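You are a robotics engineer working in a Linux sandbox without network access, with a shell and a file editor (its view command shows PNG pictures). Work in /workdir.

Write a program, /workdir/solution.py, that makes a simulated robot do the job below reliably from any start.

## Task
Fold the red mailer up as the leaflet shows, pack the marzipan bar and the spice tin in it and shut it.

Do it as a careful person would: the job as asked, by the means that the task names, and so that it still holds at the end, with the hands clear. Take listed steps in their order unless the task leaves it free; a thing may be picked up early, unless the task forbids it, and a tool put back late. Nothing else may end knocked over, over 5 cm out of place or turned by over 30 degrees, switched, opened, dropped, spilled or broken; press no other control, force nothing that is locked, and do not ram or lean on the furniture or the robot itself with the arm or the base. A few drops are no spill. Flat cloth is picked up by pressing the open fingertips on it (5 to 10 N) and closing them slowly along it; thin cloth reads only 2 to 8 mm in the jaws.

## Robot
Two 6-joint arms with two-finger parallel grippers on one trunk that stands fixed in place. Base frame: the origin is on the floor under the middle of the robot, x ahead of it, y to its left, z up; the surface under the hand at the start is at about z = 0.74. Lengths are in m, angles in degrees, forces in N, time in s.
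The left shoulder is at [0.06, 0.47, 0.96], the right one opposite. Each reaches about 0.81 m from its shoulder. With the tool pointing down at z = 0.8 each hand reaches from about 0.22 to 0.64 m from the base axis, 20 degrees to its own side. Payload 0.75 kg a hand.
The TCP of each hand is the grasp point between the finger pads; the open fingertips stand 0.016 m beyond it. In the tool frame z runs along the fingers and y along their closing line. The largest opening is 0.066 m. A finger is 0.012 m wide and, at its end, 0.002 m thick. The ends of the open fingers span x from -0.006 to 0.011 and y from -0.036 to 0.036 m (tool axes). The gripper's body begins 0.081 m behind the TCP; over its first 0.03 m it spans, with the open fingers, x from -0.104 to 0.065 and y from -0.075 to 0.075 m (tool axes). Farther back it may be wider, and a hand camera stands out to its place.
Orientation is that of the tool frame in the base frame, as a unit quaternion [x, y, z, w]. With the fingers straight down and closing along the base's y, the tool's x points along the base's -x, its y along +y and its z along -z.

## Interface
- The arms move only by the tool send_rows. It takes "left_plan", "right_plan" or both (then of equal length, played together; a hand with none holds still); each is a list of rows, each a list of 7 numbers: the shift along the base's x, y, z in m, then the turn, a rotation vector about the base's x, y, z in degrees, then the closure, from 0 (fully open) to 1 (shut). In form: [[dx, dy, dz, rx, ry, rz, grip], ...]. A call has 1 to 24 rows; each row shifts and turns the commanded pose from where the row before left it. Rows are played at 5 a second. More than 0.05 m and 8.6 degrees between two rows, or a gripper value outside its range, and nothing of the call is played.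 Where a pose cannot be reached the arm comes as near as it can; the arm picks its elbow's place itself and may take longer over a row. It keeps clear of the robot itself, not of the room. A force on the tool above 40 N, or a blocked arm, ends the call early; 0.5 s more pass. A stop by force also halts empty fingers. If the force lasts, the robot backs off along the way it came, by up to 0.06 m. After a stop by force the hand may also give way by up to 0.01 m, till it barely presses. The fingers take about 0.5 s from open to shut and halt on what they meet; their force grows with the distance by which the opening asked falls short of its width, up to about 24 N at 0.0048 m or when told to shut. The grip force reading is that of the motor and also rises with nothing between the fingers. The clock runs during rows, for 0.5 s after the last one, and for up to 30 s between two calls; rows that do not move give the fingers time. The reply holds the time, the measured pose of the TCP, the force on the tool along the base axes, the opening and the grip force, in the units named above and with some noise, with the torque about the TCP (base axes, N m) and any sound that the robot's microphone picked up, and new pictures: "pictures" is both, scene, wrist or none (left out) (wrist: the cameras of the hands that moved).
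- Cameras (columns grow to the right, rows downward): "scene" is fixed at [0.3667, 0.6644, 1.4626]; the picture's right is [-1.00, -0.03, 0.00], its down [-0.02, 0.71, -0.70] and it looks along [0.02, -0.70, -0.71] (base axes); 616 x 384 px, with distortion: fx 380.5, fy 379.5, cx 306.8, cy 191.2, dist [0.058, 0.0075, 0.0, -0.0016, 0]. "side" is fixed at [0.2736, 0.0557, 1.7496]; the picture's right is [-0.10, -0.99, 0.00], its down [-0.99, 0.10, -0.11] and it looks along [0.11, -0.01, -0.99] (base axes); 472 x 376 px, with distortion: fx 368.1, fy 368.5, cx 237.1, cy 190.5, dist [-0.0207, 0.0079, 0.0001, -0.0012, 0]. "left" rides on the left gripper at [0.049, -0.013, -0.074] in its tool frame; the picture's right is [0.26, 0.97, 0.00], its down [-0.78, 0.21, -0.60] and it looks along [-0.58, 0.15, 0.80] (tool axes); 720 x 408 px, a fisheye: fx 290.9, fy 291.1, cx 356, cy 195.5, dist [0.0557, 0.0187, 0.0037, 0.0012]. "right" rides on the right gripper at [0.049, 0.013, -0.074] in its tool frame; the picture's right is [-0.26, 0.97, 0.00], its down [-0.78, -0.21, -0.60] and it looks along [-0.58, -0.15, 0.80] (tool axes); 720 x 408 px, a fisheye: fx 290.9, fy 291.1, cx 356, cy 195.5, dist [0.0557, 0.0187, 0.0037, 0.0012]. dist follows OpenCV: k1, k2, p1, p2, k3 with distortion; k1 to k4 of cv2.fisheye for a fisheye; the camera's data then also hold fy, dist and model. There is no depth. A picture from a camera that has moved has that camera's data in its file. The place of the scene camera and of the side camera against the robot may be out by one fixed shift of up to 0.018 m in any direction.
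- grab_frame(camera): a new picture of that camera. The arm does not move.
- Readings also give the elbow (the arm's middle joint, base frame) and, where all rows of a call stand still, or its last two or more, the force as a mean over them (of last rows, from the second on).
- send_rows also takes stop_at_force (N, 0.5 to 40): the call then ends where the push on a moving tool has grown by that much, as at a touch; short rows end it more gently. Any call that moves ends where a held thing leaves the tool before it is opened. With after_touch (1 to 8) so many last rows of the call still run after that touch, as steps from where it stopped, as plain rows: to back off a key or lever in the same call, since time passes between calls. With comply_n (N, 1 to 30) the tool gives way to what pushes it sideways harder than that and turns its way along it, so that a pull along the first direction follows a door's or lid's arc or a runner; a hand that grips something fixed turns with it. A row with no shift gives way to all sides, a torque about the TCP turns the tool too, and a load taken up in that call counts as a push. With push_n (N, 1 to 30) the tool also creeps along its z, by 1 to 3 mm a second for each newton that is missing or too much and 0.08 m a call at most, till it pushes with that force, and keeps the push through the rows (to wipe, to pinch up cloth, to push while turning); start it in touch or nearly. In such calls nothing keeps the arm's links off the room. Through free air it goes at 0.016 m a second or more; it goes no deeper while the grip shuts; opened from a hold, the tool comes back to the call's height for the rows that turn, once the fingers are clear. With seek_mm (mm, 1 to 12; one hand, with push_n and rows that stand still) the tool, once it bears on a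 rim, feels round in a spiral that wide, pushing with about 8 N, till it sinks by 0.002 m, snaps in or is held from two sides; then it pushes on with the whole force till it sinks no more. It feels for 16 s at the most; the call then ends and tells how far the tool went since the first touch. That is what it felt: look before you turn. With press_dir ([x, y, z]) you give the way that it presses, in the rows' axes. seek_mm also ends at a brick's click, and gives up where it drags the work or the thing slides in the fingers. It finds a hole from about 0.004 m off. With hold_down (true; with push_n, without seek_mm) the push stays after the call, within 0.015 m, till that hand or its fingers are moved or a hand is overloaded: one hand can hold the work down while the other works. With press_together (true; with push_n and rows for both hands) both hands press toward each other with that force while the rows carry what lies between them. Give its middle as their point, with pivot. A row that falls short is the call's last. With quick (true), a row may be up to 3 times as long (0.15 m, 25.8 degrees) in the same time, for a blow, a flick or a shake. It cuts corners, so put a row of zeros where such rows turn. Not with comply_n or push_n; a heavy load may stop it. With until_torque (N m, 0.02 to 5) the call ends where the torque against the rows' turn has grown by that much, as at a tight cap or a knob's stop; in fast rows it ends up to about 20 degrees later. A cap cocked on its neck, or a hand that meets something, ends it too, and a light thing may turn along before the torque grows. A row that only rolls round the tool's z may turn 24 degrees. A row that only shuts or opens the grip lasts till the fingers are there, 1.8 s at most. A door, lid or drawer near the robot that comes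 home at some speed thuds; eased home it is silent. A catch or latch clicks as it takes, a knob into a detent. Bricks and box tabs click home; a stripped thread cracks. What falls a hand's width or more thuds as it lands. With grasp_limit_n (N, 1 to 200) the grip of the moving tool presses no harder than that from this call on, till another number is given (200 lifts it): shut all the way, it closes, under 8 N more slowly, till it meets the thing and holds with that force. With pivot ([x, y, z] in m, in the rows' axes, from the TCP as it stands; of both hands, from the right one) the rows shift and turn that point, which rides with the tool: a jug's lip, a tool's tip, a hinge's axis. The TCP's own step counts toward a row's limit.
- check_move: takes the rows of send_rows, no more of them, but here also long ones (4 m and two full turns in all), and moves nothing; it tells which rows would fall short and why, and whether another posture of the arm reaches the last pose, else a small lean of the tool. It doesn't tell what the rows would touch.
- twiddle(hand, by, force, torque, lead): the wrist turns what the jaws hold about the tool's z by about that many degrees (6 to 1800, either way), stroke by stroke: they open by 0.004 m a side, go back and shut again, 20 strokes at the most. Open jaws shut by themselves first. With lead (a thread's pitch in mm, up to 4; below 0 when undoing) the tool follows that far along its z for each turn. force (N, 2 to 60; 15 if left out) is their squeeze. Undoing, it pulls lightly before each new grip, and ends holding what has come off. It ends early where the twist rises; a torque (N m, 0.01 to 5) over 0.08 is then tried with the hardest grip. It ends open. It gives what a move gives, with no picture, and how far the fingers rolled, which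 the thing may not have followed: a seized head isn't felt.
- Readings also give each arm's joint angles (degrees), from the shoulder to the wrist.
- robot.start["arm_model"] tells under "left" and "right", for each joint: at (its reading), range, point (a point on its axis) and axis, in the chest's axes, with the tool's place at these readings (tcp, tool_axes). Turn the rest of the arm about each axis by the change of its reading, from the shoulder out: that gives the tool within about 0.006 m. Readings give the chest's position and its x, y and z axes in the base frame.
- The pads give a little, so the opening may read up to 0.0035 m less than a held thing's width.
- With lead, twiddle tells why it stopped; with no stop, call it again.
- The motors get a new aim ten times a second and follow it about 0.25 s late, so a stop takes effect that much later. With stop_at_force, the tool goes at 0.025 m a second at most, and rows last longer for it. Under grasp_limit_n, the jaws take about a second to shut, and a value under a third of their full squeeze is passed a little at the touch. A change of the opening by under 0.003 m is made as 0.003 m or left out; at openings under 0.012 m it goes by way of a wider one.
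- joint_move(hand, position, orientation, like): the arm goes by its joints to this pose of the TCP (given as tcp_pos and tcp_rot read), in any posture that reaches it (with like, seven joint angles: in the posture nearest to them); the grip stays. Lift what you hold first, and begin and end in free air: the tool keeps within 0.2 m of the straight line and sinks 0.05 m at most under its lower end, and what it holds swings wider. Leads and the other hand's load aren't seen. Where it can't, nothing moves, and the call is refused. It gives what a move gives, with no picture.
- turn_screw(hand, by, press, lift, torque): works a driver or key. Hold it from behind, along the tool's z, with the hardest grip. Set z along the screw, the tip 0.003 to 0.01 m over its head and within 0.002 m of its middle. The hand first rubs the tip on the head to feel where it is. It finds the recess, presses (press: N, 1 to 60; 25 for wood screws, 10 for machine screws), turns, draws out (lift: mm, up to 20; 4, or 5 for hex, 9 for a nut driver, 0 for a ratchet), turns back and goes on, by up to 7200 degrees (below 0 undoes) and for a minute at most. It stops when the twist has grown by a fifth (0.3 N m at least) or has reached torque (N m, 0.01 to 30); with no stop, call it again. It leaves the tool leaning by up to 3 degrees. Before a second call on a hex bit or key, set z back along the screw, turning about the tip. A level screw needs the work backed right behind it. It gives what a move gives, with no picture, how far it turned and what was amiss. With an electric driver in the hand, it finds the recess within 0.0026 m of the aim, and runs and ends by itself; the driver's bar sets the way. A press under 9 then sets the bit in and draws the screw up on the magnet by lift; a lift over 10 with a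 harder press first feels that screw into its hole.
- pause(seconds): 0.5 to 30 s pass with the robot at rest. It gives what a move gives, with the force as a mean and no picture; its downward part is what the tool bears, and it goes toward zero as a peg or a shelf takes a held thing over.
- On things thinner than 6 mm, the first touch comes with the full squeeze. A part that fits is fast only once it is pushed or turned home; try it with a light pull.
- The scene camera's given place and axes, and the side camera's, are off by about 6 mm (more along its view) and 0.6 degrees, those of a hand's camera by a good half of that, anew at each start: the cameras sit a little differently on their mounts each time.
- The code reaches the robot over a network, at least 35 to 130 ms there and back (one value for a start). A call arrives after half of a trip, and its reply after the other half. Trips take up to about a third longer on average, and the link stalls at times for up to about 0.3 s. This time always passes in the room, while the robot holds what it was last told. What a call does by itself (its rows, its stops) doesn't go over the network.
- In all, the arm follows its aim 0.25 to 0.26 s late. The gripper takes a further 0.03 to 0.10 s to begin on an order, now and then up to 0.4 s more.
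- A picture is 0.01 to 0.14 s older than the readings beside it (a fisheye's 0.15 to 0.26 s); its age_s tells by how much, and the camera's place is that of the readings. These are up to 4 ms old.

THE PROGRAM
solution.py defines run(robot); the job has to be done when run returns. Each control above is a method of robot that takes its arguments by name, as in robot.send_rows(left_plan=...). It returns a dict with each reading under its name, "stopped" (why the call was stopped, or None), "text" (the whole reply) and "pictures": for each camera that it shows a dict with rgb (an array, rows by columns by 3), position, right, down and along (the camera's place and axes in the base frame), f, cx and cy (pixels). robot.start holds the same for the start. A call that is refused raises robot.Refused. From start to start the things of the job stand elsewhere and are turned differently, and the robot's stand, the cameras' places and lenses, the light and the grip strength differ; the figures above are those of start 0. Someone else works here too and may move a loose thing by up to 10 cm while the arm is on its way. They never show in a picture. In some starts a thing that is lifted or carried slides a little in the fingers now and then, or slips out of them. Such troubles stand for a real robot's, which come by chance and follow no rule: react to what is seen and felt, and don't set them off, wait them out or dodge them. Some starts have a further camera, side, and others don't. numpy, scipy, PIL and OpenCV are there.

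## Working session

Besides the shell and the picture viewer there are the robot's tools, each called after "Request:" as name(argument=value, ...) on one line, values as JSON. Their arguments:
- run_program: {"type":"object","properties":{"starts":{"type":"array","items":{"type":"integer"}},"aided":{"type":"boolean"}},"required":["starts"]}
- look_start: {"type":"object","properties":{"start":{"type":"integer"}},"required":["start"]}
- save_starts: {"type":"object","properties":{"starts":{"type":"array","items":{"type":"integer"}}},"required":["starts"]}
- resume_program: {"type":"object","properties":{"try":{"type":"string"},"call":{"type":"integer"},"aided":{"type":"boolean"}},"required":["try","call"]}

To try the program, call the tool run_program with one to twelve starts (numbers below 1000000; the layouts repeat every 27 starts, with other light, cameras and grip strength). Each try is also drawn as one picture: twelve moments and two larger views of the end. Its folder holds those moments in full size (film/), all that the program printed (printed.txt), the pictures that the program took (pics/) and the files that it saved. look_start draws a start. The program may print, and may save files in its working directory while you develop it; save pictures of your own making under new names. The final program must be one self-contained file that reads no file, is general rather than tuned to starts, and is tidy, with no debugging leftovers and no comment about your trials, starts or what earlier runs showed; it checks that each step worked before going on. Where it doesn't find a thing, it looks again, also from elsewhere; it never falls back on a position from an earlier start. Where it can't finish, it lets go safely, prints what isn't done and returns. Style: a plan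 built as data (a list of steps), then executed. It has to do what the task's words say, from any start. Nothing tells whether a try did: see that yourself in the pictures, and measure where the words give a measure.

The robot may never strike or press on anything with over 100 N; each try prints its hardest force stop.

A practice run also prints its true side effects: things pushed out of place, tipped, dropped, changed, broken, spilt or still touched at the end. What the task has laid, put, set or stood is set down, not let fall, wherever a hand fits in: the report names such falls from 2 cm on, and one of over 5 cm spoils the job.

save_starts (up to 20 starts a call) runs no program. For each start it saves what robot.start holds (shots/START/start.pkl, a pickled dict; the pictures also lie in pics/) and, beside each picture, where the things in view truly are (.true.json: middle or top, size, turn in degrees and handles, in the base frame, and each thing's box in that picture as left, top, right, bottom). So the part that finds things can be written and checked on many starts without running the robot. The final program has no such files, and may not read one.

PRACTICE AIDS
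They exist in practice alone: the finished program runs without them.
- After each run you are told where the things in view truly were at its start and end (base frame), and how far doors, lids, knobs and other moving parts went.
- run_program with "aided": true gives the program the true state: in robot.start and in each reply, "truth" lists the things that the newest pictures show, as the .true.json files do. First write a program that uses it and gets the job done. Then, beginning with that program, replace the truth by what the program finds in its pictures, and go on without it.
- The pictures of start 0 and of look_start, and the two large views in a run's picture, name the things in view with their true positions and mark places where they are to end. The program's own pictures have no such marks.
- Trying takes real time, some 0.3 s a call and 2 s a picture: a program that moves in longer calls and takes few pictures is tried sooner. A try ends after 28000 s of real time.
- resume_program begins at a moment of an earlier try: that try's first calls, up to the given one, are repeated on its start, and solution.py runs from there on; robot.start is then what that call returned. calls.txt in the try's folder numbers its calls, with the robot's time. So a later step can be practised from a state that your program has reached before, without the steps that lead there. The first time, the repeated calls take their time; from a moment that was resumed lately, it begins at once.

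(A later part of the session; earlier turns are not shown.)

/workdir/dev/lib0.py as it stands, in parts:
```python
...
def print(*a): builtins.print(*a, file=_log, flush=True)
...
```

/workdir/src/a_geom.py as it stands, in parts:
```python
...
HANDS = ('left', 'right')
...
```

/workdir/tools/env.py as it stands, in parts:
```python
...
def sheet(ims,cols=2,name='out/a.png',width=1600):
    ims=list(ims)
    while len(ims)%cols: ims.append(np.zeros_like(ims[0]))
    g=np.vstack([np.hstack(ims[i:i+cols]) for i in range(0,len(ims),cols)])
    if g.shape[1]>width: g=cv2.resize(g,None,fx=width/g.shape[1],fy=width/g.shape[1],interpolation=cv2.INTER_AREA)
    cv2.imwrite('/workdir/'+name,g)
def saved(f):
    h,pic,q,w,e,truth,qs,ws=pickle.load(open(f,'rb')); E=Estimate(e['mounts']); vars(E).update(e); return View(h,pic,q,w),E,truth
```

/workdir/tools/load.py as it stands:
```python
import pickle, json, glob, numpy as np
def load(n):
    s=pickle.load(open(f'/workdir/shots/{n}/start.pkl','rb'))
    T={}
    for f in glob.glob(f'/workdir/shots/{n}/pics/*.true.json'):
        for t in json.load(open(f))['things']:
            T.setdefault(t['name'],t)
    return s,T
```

View /workdir/out/a.png

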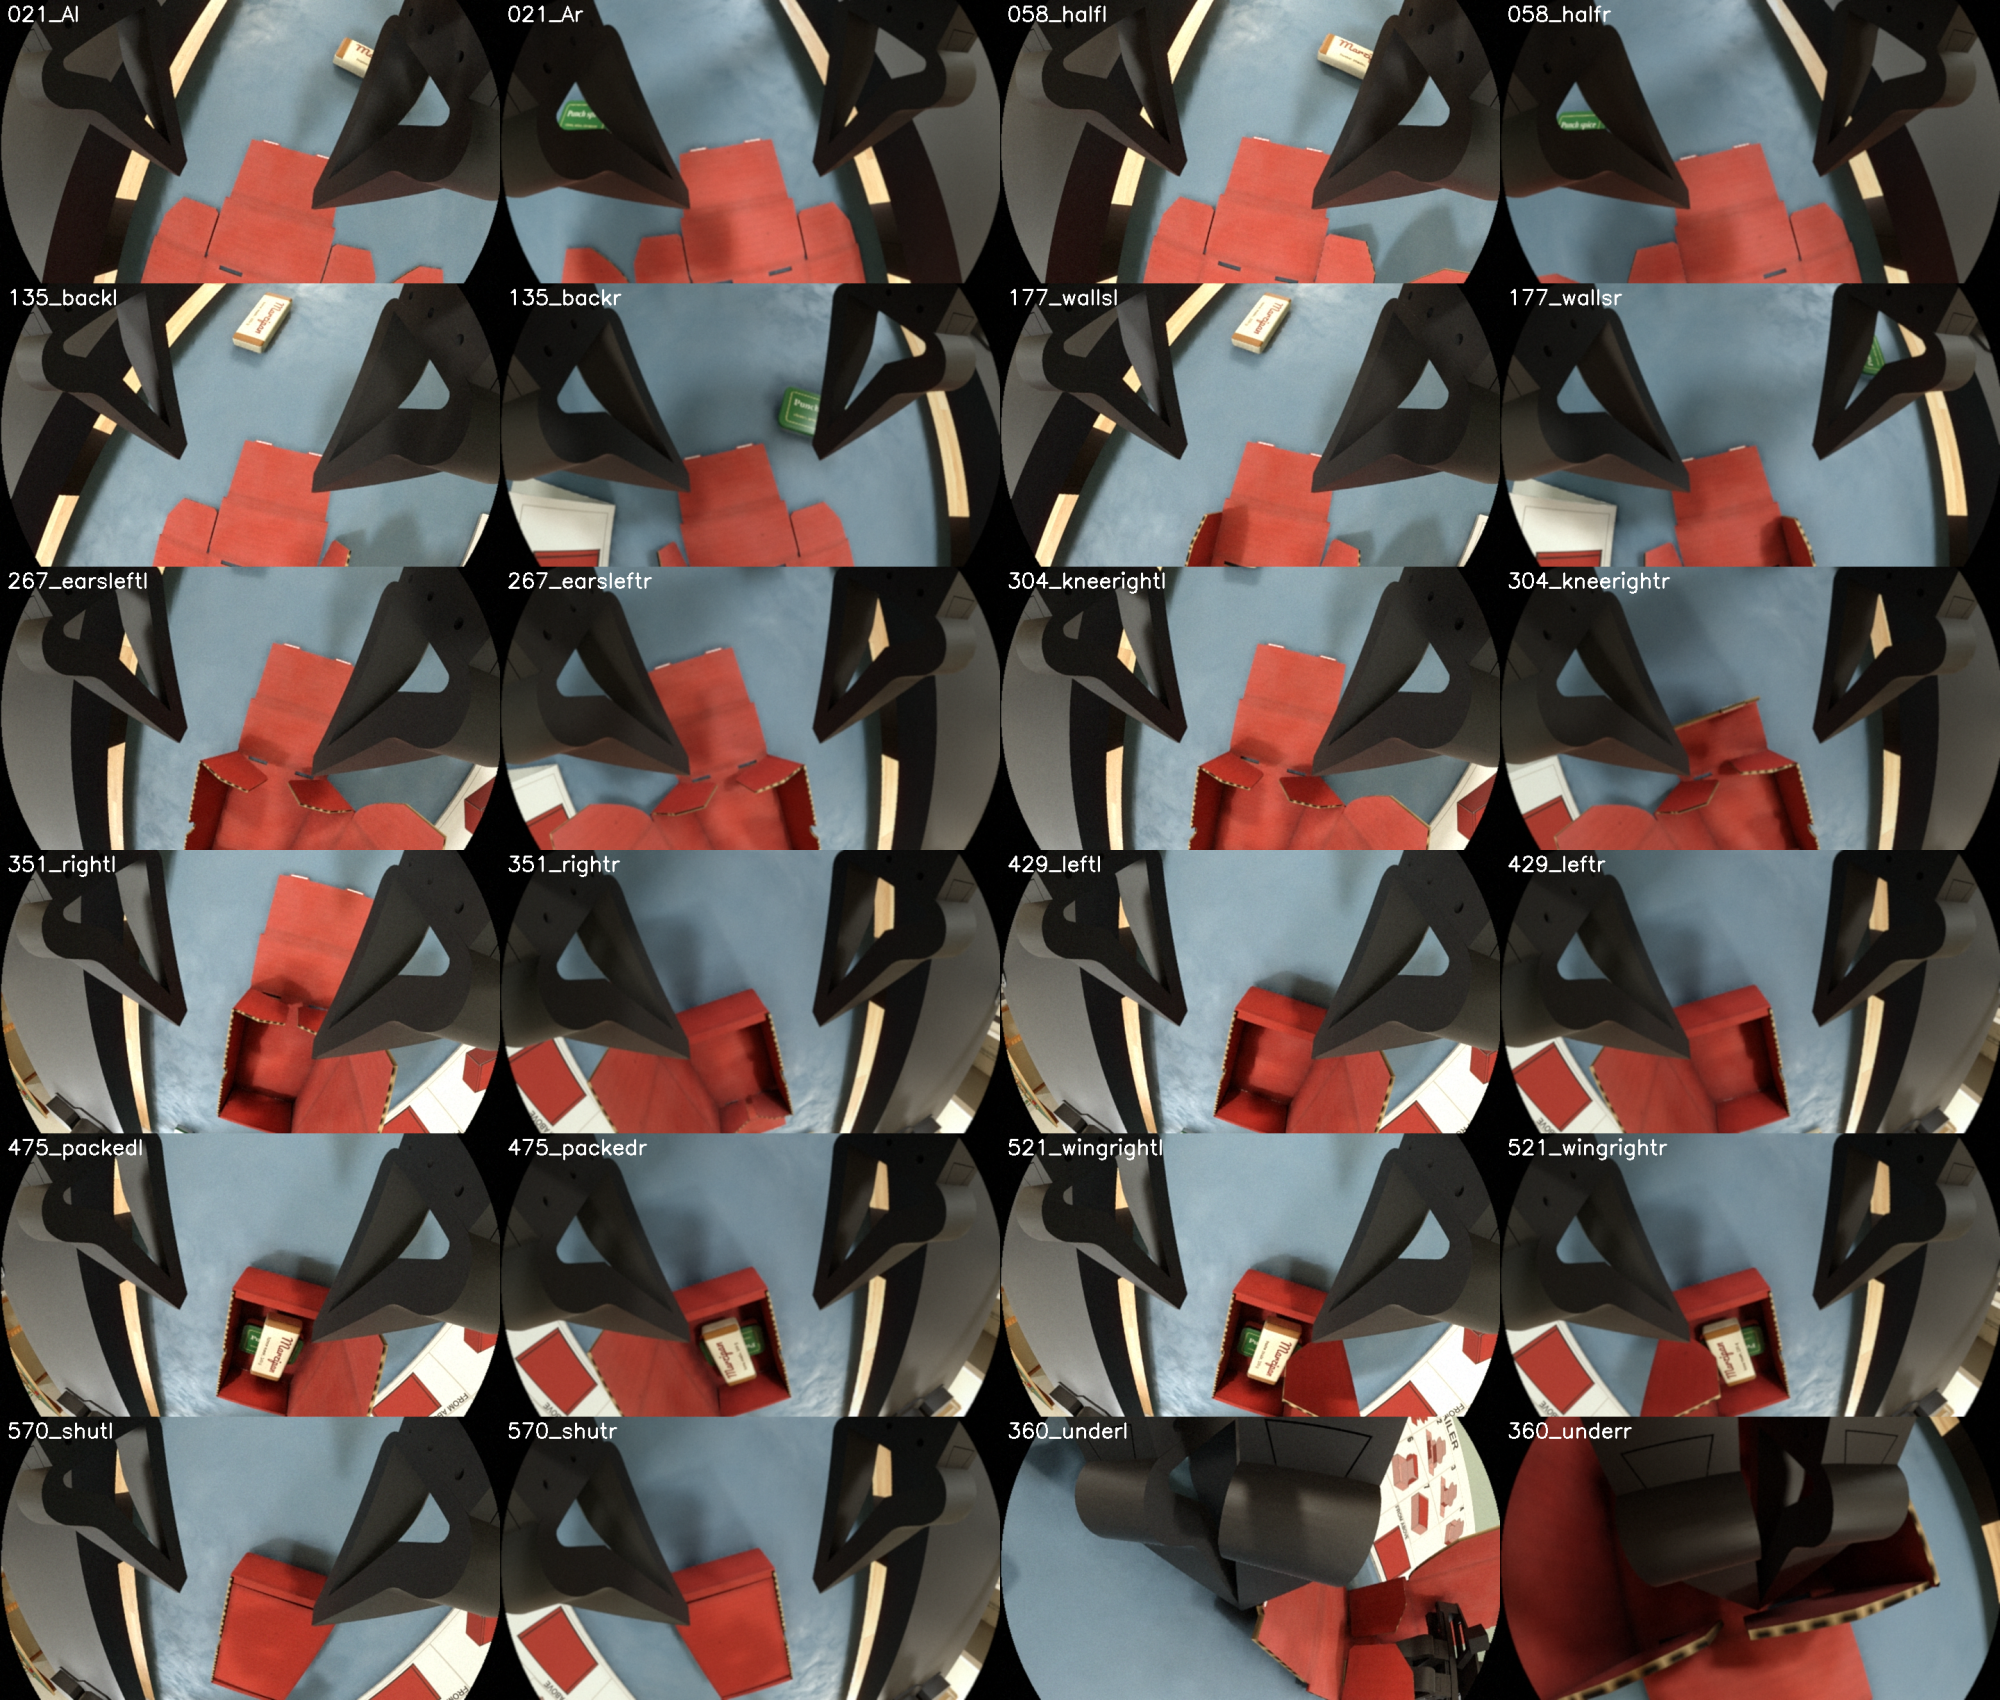

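```bash
cd /workdir && ls runs/021_start5 | head -30 | tr '\n' ' '; ls backup; python3 -c "
exec(open('tools/env.py').read())
s,T=load(0)
for j in s['arm_model']['left']['joints'] if isinstance(s['arm_model']['left'],dict) and 'joints' in s['arm_model']['left'] else [s['arm_model']['left']]: print(str(j)[:300])
for n in range(27):
    s,T=load(n); out=[]
    for h in HANDS:
        rgb=cv2.GaussianBlur(s['pictures'][h]['rgb'].astype(np.float32),(0,0),0.8); r,g,b=rgb.transpose(2,0,1); t=r+g+b+30
        red=((r-np.maximum(g,b))/t>0.13); red[230:]=0; red=cv2.erode(red.astype(np.uint8),np.ones((5,5)))>0
        k,L,st,_=cv2.connectedComponentsWithStats(red.astype(np.uint8)); red=L==1+st[1:,4].argmax()
        ring=(cv2.dilate(red.astype(np.uint8),np.ones((41,41)))>0)&~(cv2.dilate(red.astype(np.uint8),np.ones((15,15)))>0)&(t>170)&(t<560)&(b>r*0.9)
        out.append('red %s %.2f tab %s b-r %s'%(np.median(rgb[red],0).astype(int),np.median(((r-np.maximum(g,b))/t)[red]),np.median(rgb[ring],0).astype(int),np.percentile(((b-r)/t)[ring],[15,50]).round(2)))
    print(n,*out, s['pictures']['left']['rgb'].shape[:2], round(s['pictures']['left']['f']), round(s['pictures']['right']['f']))
ims=[]
for r,t,c in (('039_start5','267_earsleftl',(330,60)),('047_start5','521_wingrightl',(260,90)),('046_start5','351_rightl',(310,140)),('039_start5','304_kneerightr',(330,100))):
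    v,E,T=saved(f'runs/{r}/view_{t}.pkl'); im=v.picture['rgb'][max(0,c[1]-100):,c[0]-160:,::-1][:200,:320][::-1,::-1]; ims.append(cv2.resize(im,None,fx=2.5,fy=2.5,interpolation=cv2.INTER_NEAREST))
sheet(ims,2)
"
```

```text
calls.txt film film.png hist.pkl log.txt pics printed.txt solution.py state_B.pkl state_back.pkl state_half.pkl state_walls.pkl view_058_halfl.pkl view_058_halfr.pkl view_072_Bl.pkl view_072_Br.pkl view_114_backl.pkl view_114_backr.pkl view_151_wallsl.pkl view_151_wallsr.pkl dev
src
{'at': [50.06, 5.97, 0.0, 79.93, 0.01, 95.04, 49.74], 'range': [[-175.0, 175.0], [-104.0, 70.0], [0.0, 0.0], [2.0, 178.0], [-175.0, 175.0], [-105.0, 126.0], [-175.0, 175.0]], 'point': [[0.06, 0.47, -0.048], [0.06, 0.47, 0.0], [0.06, 0.47, 0.0], [0.1181, 0.4007, 0.2922], [0.2461, 0.2477, 0.3065], [0.
0 red [167  66  54] 0.32 tab [100 116 128] b-r [0.07 0.07] red [198  80  64] 0.31 tab [113 129 140] b-r [0.06 0.07] (408, 720) 291 291
1 red [148  59  49] 0.31 tab [ 82 100 113] b-r [0.09 0.09] red [181  72  58] 0.32 tab [ 95 112 123] b-r [0.06 0.08] (408, 720) 291 291
2 red [169  67  54] 0.31 tab [ 98 117 127] b-r [0.07 0.08] red [173  69  55] 0.31 tab [100 119 127] b-r [0.06 0.07] (408, 720) 291 291
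3 red [173  73  63] 0.30 tab [102 129 147] b-r [0.1  0.11] red [187  76  61] 0.31 tab [108 131 141] b-r [0.07 0.08] (408, 720) 291 291
4 red [168  62  54] 0.33 tab [107 122 144] b-r [0.09 0.09] red [171  67  54] 0.33 tab [100 116 128] b-r [0.06 0.07] (408, 720) 291 291
5 red [230 103  84] 0.28 tab [141 168 177] b-r [0.06 0.07] red [192  86  71] 0.28 tab [110 134 143] b-r [0.07 0.08] (408, 720) 291 291
6 red [159  67  56] 0.29 tab [ 88 113 127] b-r [0.1  0.11] red [153  62  51] 0.31 tab [ 86 106 118] b-r [0.08 0.09] (408, 720) 291 291
7 red [181  81  71] 0.27 tab [109 135 153] b-r [0.09 0.1 ] red [207  91  78] 0.28 tab [127 151 166] b-r [0.02 0.08] (408, 720) 291 291
8 red [157  67  56] 0.29 tab [ 92 117 132] b-r [0.1  0.11] red [190  76  62] 0.31 tab [ 96 113 124] b-r [0.06 0.07] (408, 720) 291 291
9 red [166  67  55] 0.31 tab [ 95 114 127] b-r [0.08 0.09] red [189  75  60] 0.32 tab [ 94 110 120] b-r [0.06 0.07] (408, 720) 291 291
10 red [166  67  58] 0.31 tab [ 95 116 132] b-r [0.09 0.1 ] red [159  65  57] 0.30 tab [ 92 115 131] b-r [0.1  0.11] (408, 720) 291 291
11 red [135  55  46] 0.30 tab [ 85 109 125] b-r [0.11 0.11] red [166  67  57] 0.30 tab [ 99 122 138] b-r [0.09 0.1 ] (408, 720) 291 291
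12 red [188  79  63] 0.30 tab [109 131 140] b-r [0.07 0.07] red [182  76  59] 0.31 tab [109 129 135] b-r [0.05 0.07] (408, 720) 291 291
13 red [212  89  70] 0.31 tab [130 145 149] b-r [0.03 0.04] red [214  93  75] 0.29 tab [129 150 159] b-r [0.05 0.06] (408, 720) 291 291
14 red [191  75  57] 0.33 tab [118 131 135] b-r [0.03 0.04] red [198  84  64] 0.30 tab [124 145 151] b-r [0.05 0.06] (408, 720) 291 291
15 red [194  82  67] 0.30 tab [118 136 145] b-r [0.06 0.06] red [202  88  74] 0.29 tab [122 145 158] b-r [0.07 0.08] (408, 720) 291 291
16 red [191  84  73] 0.28 tab [115 140 156] b-r [0.09 0.09] red [185  80  68] 0.29 tab [112 134 147] b-r [0.08 0.08] (408, 720) 291 291
17 red [160  63  52] 0.32 tab [ 89 113 127] b-r [0.07 0.1 ] red [160  65  56] 0.30 tab [ 88 116 137] b-r [0.02 0.1 ] (408, 720) 291 291
18 red [165  71  59] 0.29 tab [ 94 122 136] b-r [0.1  0.11] red [164  71  62] 0.28 tab [ 93 122 139] b-r [0.1  0.12] (408, 720) 291 291
19 red [164  65  56] 0.31 tab [ 96 118 134] b-r [0.09 0.1 ] red [162  65  56] 0.31 tab [ 95 120 138] b-r [0.09 0.11] (408, 720) 291 291
20 red [184  77  67] 0.30 tab [109 129 146] b-r [0.08 0.09] red [189  82  73] 0.29 tab [108 131 150] b-r [0.1 0.1] (408, 720) 291 291
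21 red [196  85  69] 0.29 tab [115 136 146] b-r [0.07 0.08] red [192  79  62] 0.31 tab [106 120 125] b-r [0.01 0.05] (408, 720) 291 291
22 red [173  69  59] 0.31 tab [ 97 115 129] b-r [0.08 0.09] red [194  85  76] 0.28 tab [104 133 154] b-r [0.1  0.12] (408, 720) 291 291
23 red [163  66  56] 0.30 tab [ 92 112 126] b-r [0.09 0.09] red [174  71  60] 0.30 tab [ 84 102 114] b-r [0.08 0.09] (408, 720) 291 291
24 red [180  76  68] 0.29 tab [104 131 154] b-r [0.11 0.11] red [152  61  53] 0.31 tab [ 89 109 125] b-r [0.09 0.1 ] (408, 720) 291 291
25 red [207  89  71] 0.29 tab [122 142 149] b-r [0.05 0.06] red [213  93  75] 0.29 tab [120 141 149] b-r [0.05 0.06] (408, 720) 291 291
26 red [187  79  66] 0.30 tab [109 132 145] b-r [0.08 0.09] red [181  76  62] 0.30 tab [106 128 139] b-r [0.07 0.08] (408, 720) 291 291
```

View /workdir/out/a.png

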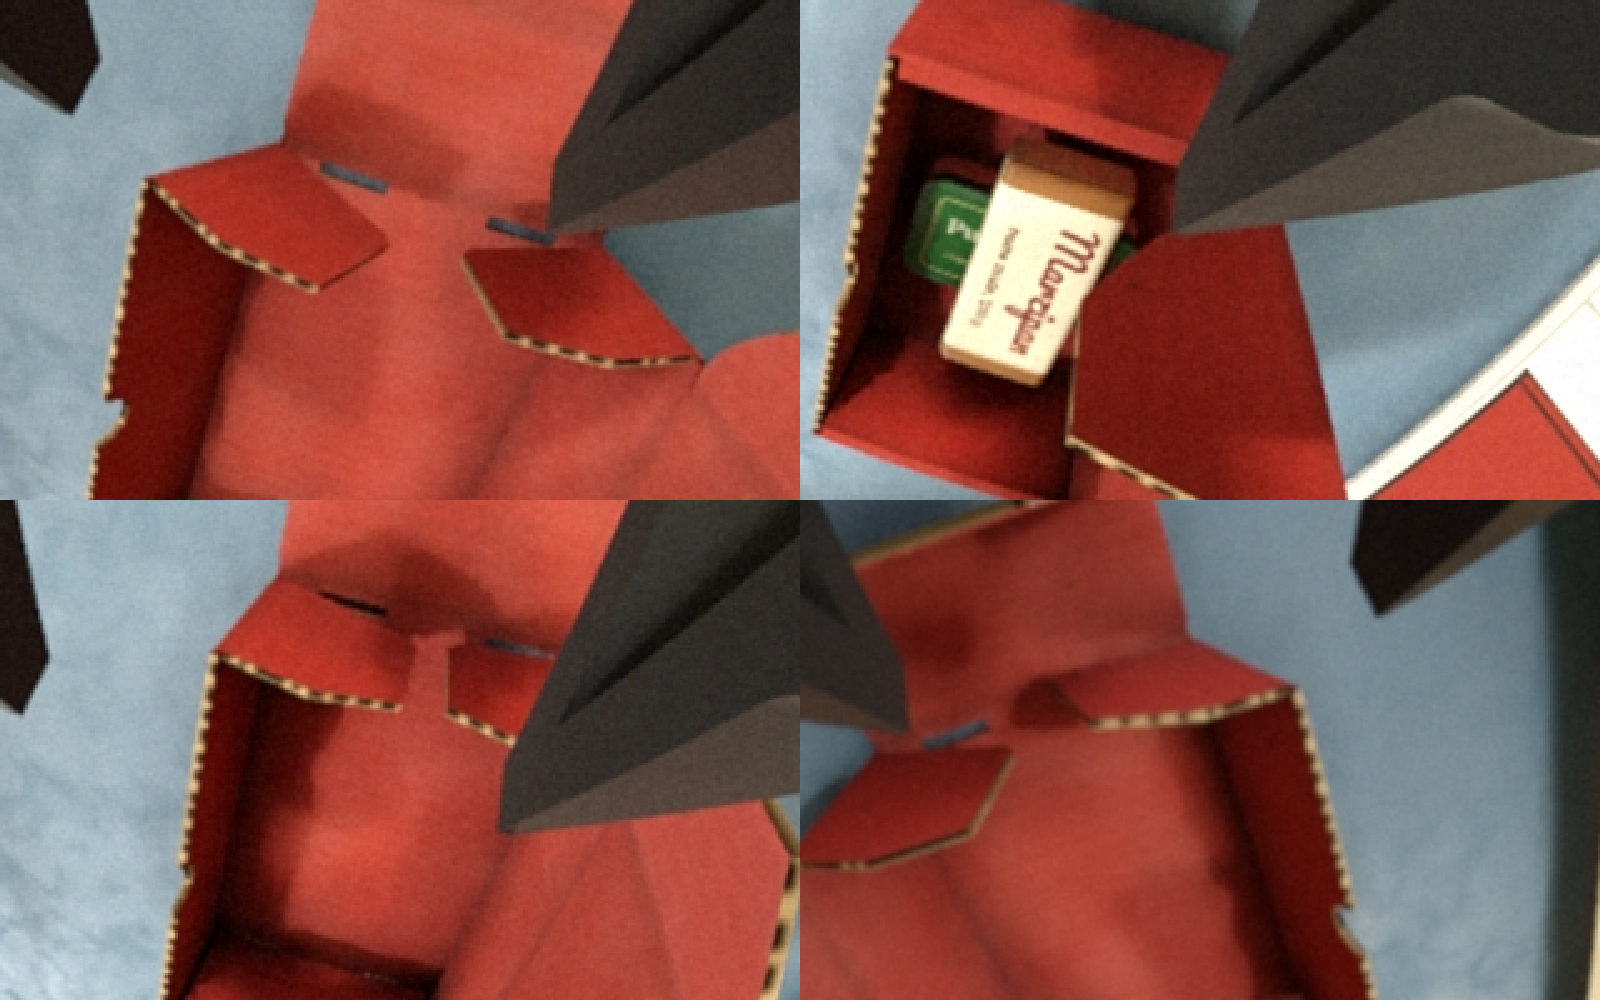

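```bash
cd /workdir && sed -n '/^def lift_edge/,/^def back2/p' runs/021_start5/solution.py | head -60; grep -v '^miss' runs/021_start5/log.txt | head -14 | cut -c1-170; grep -h -A1 'tipped\|rested\|WATCH under' runs/039_start5/log.txt runs/046_start5/log.txt runs/038_start5/log.txt | cut -c1-150 | head -24
```

```text
def lift_edge(rig, hand, hinge, width, spot, keys, dip=76, push=6.5, most=48, force=HOLD, roll=-90):
    """hinge: frame whose y points from the crease to the edge"""
    B = rig.estimate.box
    at = lambda y, z, f=(0,0,0), d=dip: aim_in(B, hand, hinge@stance([0,y,z], -90, d, roll, 33), 66, hinge[:3,:3]@f)
    def tip():
        pose = inverse(B)@rig.tool(hand)
        return apply(inverse(hinge)@(pose if hand == 'left' else MIRROR@pose@MIRROR), TIP-Y*33*np.sign(roll))
    rig.swing({other(hand): above(spot), hand: at(width+8, 50)})
    hold(rig, other(hand), spot, force)
    rig.follow({hand: [at(width+3.5, 6)]}, pace=10); rig.settle([hand])
    rig.follow({hand: [at(width+3, 0.5), at(width+3, 0.5, (0,0,-3))]}, pace=3)
    z0 = tip()[2]; log('down', tip())
    rig.follow({hand: [at(width, z0, (0,-push,-1.5))]*2}, pace=1)
    r = tip()[1]; log('push', tip(), tr(rig.reply, keys))
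    arc = lambda a, r, f, d=dip: at(r*cos(a), z0+r*sin(a), (0,-f*cos(a),-f*sin(a)), d)
    rig.follow({hand: [arc(a, r, push) for a in np.linspace(0,most,8)]}, pace=6)
    t = tip()-z0*Z; a = np.arctan2(t[2],t[1])/RAD; log('arc', tip(), 'r %.1f a %.1f' % (np.hypot(t[1],t[2])-r, a), tr(rig.reply, keys))
    rig.follow({hand: [arc(a*.7,r,3), arc(a*.6,r+10,0)]}, pace=6)
    return z0+1
def behind(b, r, y, phi, gam):
    u=np.array([cos(b),0,sin(b)]); n=np.array([sin(b),0,-cos(b)]); s=cos(gam)*(cos(phi)*Y+sin(phi)*n)+sin(gam)*u
    return tool_at(np.array([56.5,y,1.4])+r*u+1.4*n,-s,-u,LOWER)
def back1(rig):
    E = rig.estimate; B = E.box; L = lambda *a: aim_in(B, 'left', *a); R = lambda *a: aim_in(B, 'right', *a)
    spot = R(resting(175,45, -60, 55, -65))
    z0 = lift_edge(rig, 'left', shift([186,87,0]), 52.2, spot, ['Lw'], force=12)
    rig.follow({'left': [L(stance([186,149,z0+11], -90, 35, below=33), 66), L(stance([186,143,z0+3], -90, 35, below=33), 66)]}); rig.settle(['left'])
    spot = R(resting(-32,44, -71, 46, -105))
    let_go(rig, ['right'], 25); rig.follow({'right': [moved(spot, 25*Z)]}, pace=15); hold(rig, 'right', spot)
    K = [(3,125,112,-35,0),(8,110,84,-32,0),(20,88,80,-25,5),(45,80,80,-10,12),(70,78,80,3,18),(90,72,80,14,20),(107,68,80,30,22)]
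    P = [folded(L(behind(*k), 66), back=k[0], left_wing=max(12,-k[3])) for k in K]
    rig.drive({'left': [folded(L(stance([186,128,z0+2.5], -90, 35, below=33), 66), left_wing=15)]}, 4, pace=3); rep(rig,'left','under',KEYS,LOWER)
    rig.drive({'left': P}, 10, pace=7); rep(rig,'left','top',KEYS,LOWER)
    rig.drive({'left': [P[-2], P[-3]]}, 10, pace=10)
    rig.follow({'left': [folded(L(behind(44,80,80,-8,12), 66), back=52), L(behind(44,80,160,-8,12), 66), L(behind(60,120,200,-10,30), 66)]}, pace=10); rep(rig,'left','rest',KEYS,LOWER)
    let_go(rig, ['right'])
    E.expect('back', 50, 6); E.expect('lid', 1, 3); E.expect('left wing', 12, 5); E.expect('left back ear', 0, 3); E.loosen(2,1)
def back2(rig, top=151):
down [1.0 54.1 -0.3]
push [0.8 52.5 -0.2] (338,2,742 y-2 t0) Lw=0.2
arc [1.5 42.7 31.0] r 0.4 a 36.3 (338,2,742 y-2 t0) Lw=35.7
under l tip [186.4 128.0 3.5] miss [0.4 0.2 0.4] F [-10 4 5] L [-1 0 0] (338,2,741 y-2 t0) B=-0.0 lid=0.0 Lw=13.9 Lbe=0.0 F=0.1
top l tip [38.3 78.7 68.5] miss [0.4 -0.9 2.3] F [2 2 -5] L [-3 -1 -4] (339,2,741 y-2 t0) B=108.1 lid=1.7 Lw=14.6 Lbe=0.0 F=0.1
rest l tip [121.2 197.5 109.3] miss [3.6 -2.1 5.0] F [1 0 -7] L [0 0 0] (339,2,741 y-2 t0) B=48.1 Lw=14.6 Lbe=0.0 F=0.1
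WATCH half [105, 87] [338.8 2.2 740.0 -0.0 -0.0 -2.6] {'back': 49, 'left wing': 15} (339,3,741 y-2 t0) Lw=14.6
KEPT half call 58 t 96.0
drag l tip [67.2 118.1 4.1] miss [-0.1 -1.1 0.3] F [-12 4 12] L [0 3 0] (465,2,741 y14 t0) B=42.6
drag r tip [147.2 -128.7 4.1] miss [1.5 -0.1 0.3] F [-11 -2 16] L [1 -3 0] (465,2,741 y14 t0) B=42.6
WATCH B [95, 95] [463.8 -0.1 740.0 -0.0 0.0 14.0] {'back': 49, 'left wing': 14} (465,2,741 y14 t0) Lw=14.5 Rt=0.7
KEPT B call 72 t 119.1
124 l tip [21.0 79.2 50.4] miss [-3.2 -0.5 -0.5] F [13 -4 -6] L [-1 -1 -3] (465,2,741 y14 t0) B=127.7 lid=-0.0 Lw=14.5 Lbe=0.0 F=0.3
off l tip [96.4 78.3 56.0] miss [-1.2 -1.0 0.6] F [-9 4 6] L [0 0 1] (465,2,741 y14 t0) B=58.4 lid=0.2 Lw=14.5 Lbe=0.0 F=0.3
tipped r tip [-25.8 -236.2 4.8] miss [-0.8 -0.2 0.3] F [-5 -2 6] L [0 0 0] (422,1,756 y2 t14) B=68.8 Ro=0.0 Rt=0.5 Ri=-0.0 Rfe=97.6 Rbe=96.0
in r tip [-26.6 -217.9 3.3] miss [-1.6 0.1 -0.2] F [-6 -3 6] L [0 0 0] (425,8,755 y1 t13) B=68.8 Ro=0.3 Rt=0.4 Ri=-0.0 Rfe=97.6 Rbe=96.0
rested r tip [-25.4 -217.5 2.9] miss [-0.4 0.5 -0.6] F [-3 -2 3] L [0 0 0] (425,8,755 y1 t13) F=67.6 B=68.7 Ro=0.3 Rt=0.4 Ri=-0.0 Rfe=97.6 Rbe=96.0
held r tip [-25.0 -217.5 2.8] miss [0.0 0.5 -0.7] F [-3 -2 3] L [0 0 0] (425,9,741 y2 t0) F=69.4 B=68.9 Ro=4.5 Rt=2.4 Ri=2.0 Rfe=92.5 Rbe=96.0
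WATCH under [14, 10] [422.9 8.2 740.0 0.0 -0.0 1.9] {'front': 69, 'back': 69, 'left front ear': 100, 'left back ear': 97, 'left wing': 14, 'right fron
set 3 r tip [-27.0 -224.4 10.3] miss [-2.0 -7.2 -3.8] F [-5 -7 -8] L [3 5 -1] (424,9,741 y2 t0) F=69.4 B=68.9 Ro=3.9 Rt=5.9 Ri=5.6 Rfe=92.5 Rbe=95.9
--
tipped l tip [-25.5 236.4 5.0] miss [-0.5 0.4 0.5] F [-5 3 5] L [0 0 0] (427,11,761 y6 t20) B=87.6 Lo=0.2 Lt=0.2 Li=-0.0
in l tip [-26.1 219.6 3.3] miss [-1.1 -0.4 -0.2] F [-5 2 6] L [0 0 0] (427,11,761 y6 t20) B=87.6 Lo=0.2 Lt=0.2 Li=-0.0
rested l tip [-24.8 219.1 3.0] miss [0.2 -0.9 -0.5] F [-4 1 3] L [0 0 0] (425,9,746 y5 t3) F=87.8 B=87.8 Lo=2.2 Lt=0.9 Li=0.7 Lfe=100.1 Lbe=96.8
held l tip [-24.5 219.2 2.9] miss [0.5 -0.8 -0.6] F [-3 3 3] L [0 0 0] (425,9,741 y5 t0) F=87.8 B=87.9 Lo=5.5 Lt=2.9 Li=2.6 Lfe=94.5 Lbe=96.7
WATCH under [9, 12] [424.0 6.4 740.0 0.0 -0.0 4.5] {'front': 88, 'back': 88, 'left front ear': 94, 'left back ear': 97, 'left outer': 5, 'left top': 3
set 3 l tip [-27.1 221.7 10.4] miss [-2.1 4.5 -3.7] F [-7 5 -8] L [2 -3 0] (423,8,741 y4 t0) F=87.8 B=87.9 Lo=2.9 Lt=8.2 Li=7.9 Lfe=94.5 Lbe=96.7
--
tipped r tip [-96.7 20.6 24.3] miss [1.2 0.3 0.4] F [-3 -10 3] L [0 0 0] (470,3,754 y14 t12) F=-0.0 B=73.0 Lfe=0.0 Rfe=0.1
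in r tip [-73.8 19.6 22.0] miss [-0.9 -0.7 -0.9] F [-6 -11 4] L [0 0 0] (470,3,754 y14 t12) F=-0.0 B=73.0 Lfe=0.0 Rfe=0.1
rested r tip [-72.9 20.6 22.1] miss [0.0 0.3 -0.8] F [-2 -5 2] L [0 0 0] (470,3,748 y14 t7) F=-0.0 B=72.5 Lfe=0.0 Rfe=0.1
held r tip [-73.4 20.3 19.6] miss [-0.5 0.0 -3.3] F [-2 -4 1] L [0 0 0] (470,3,742 y14 t0) F=14.2 B=72.5 Lfe=0.0 Rfe=0.1
```

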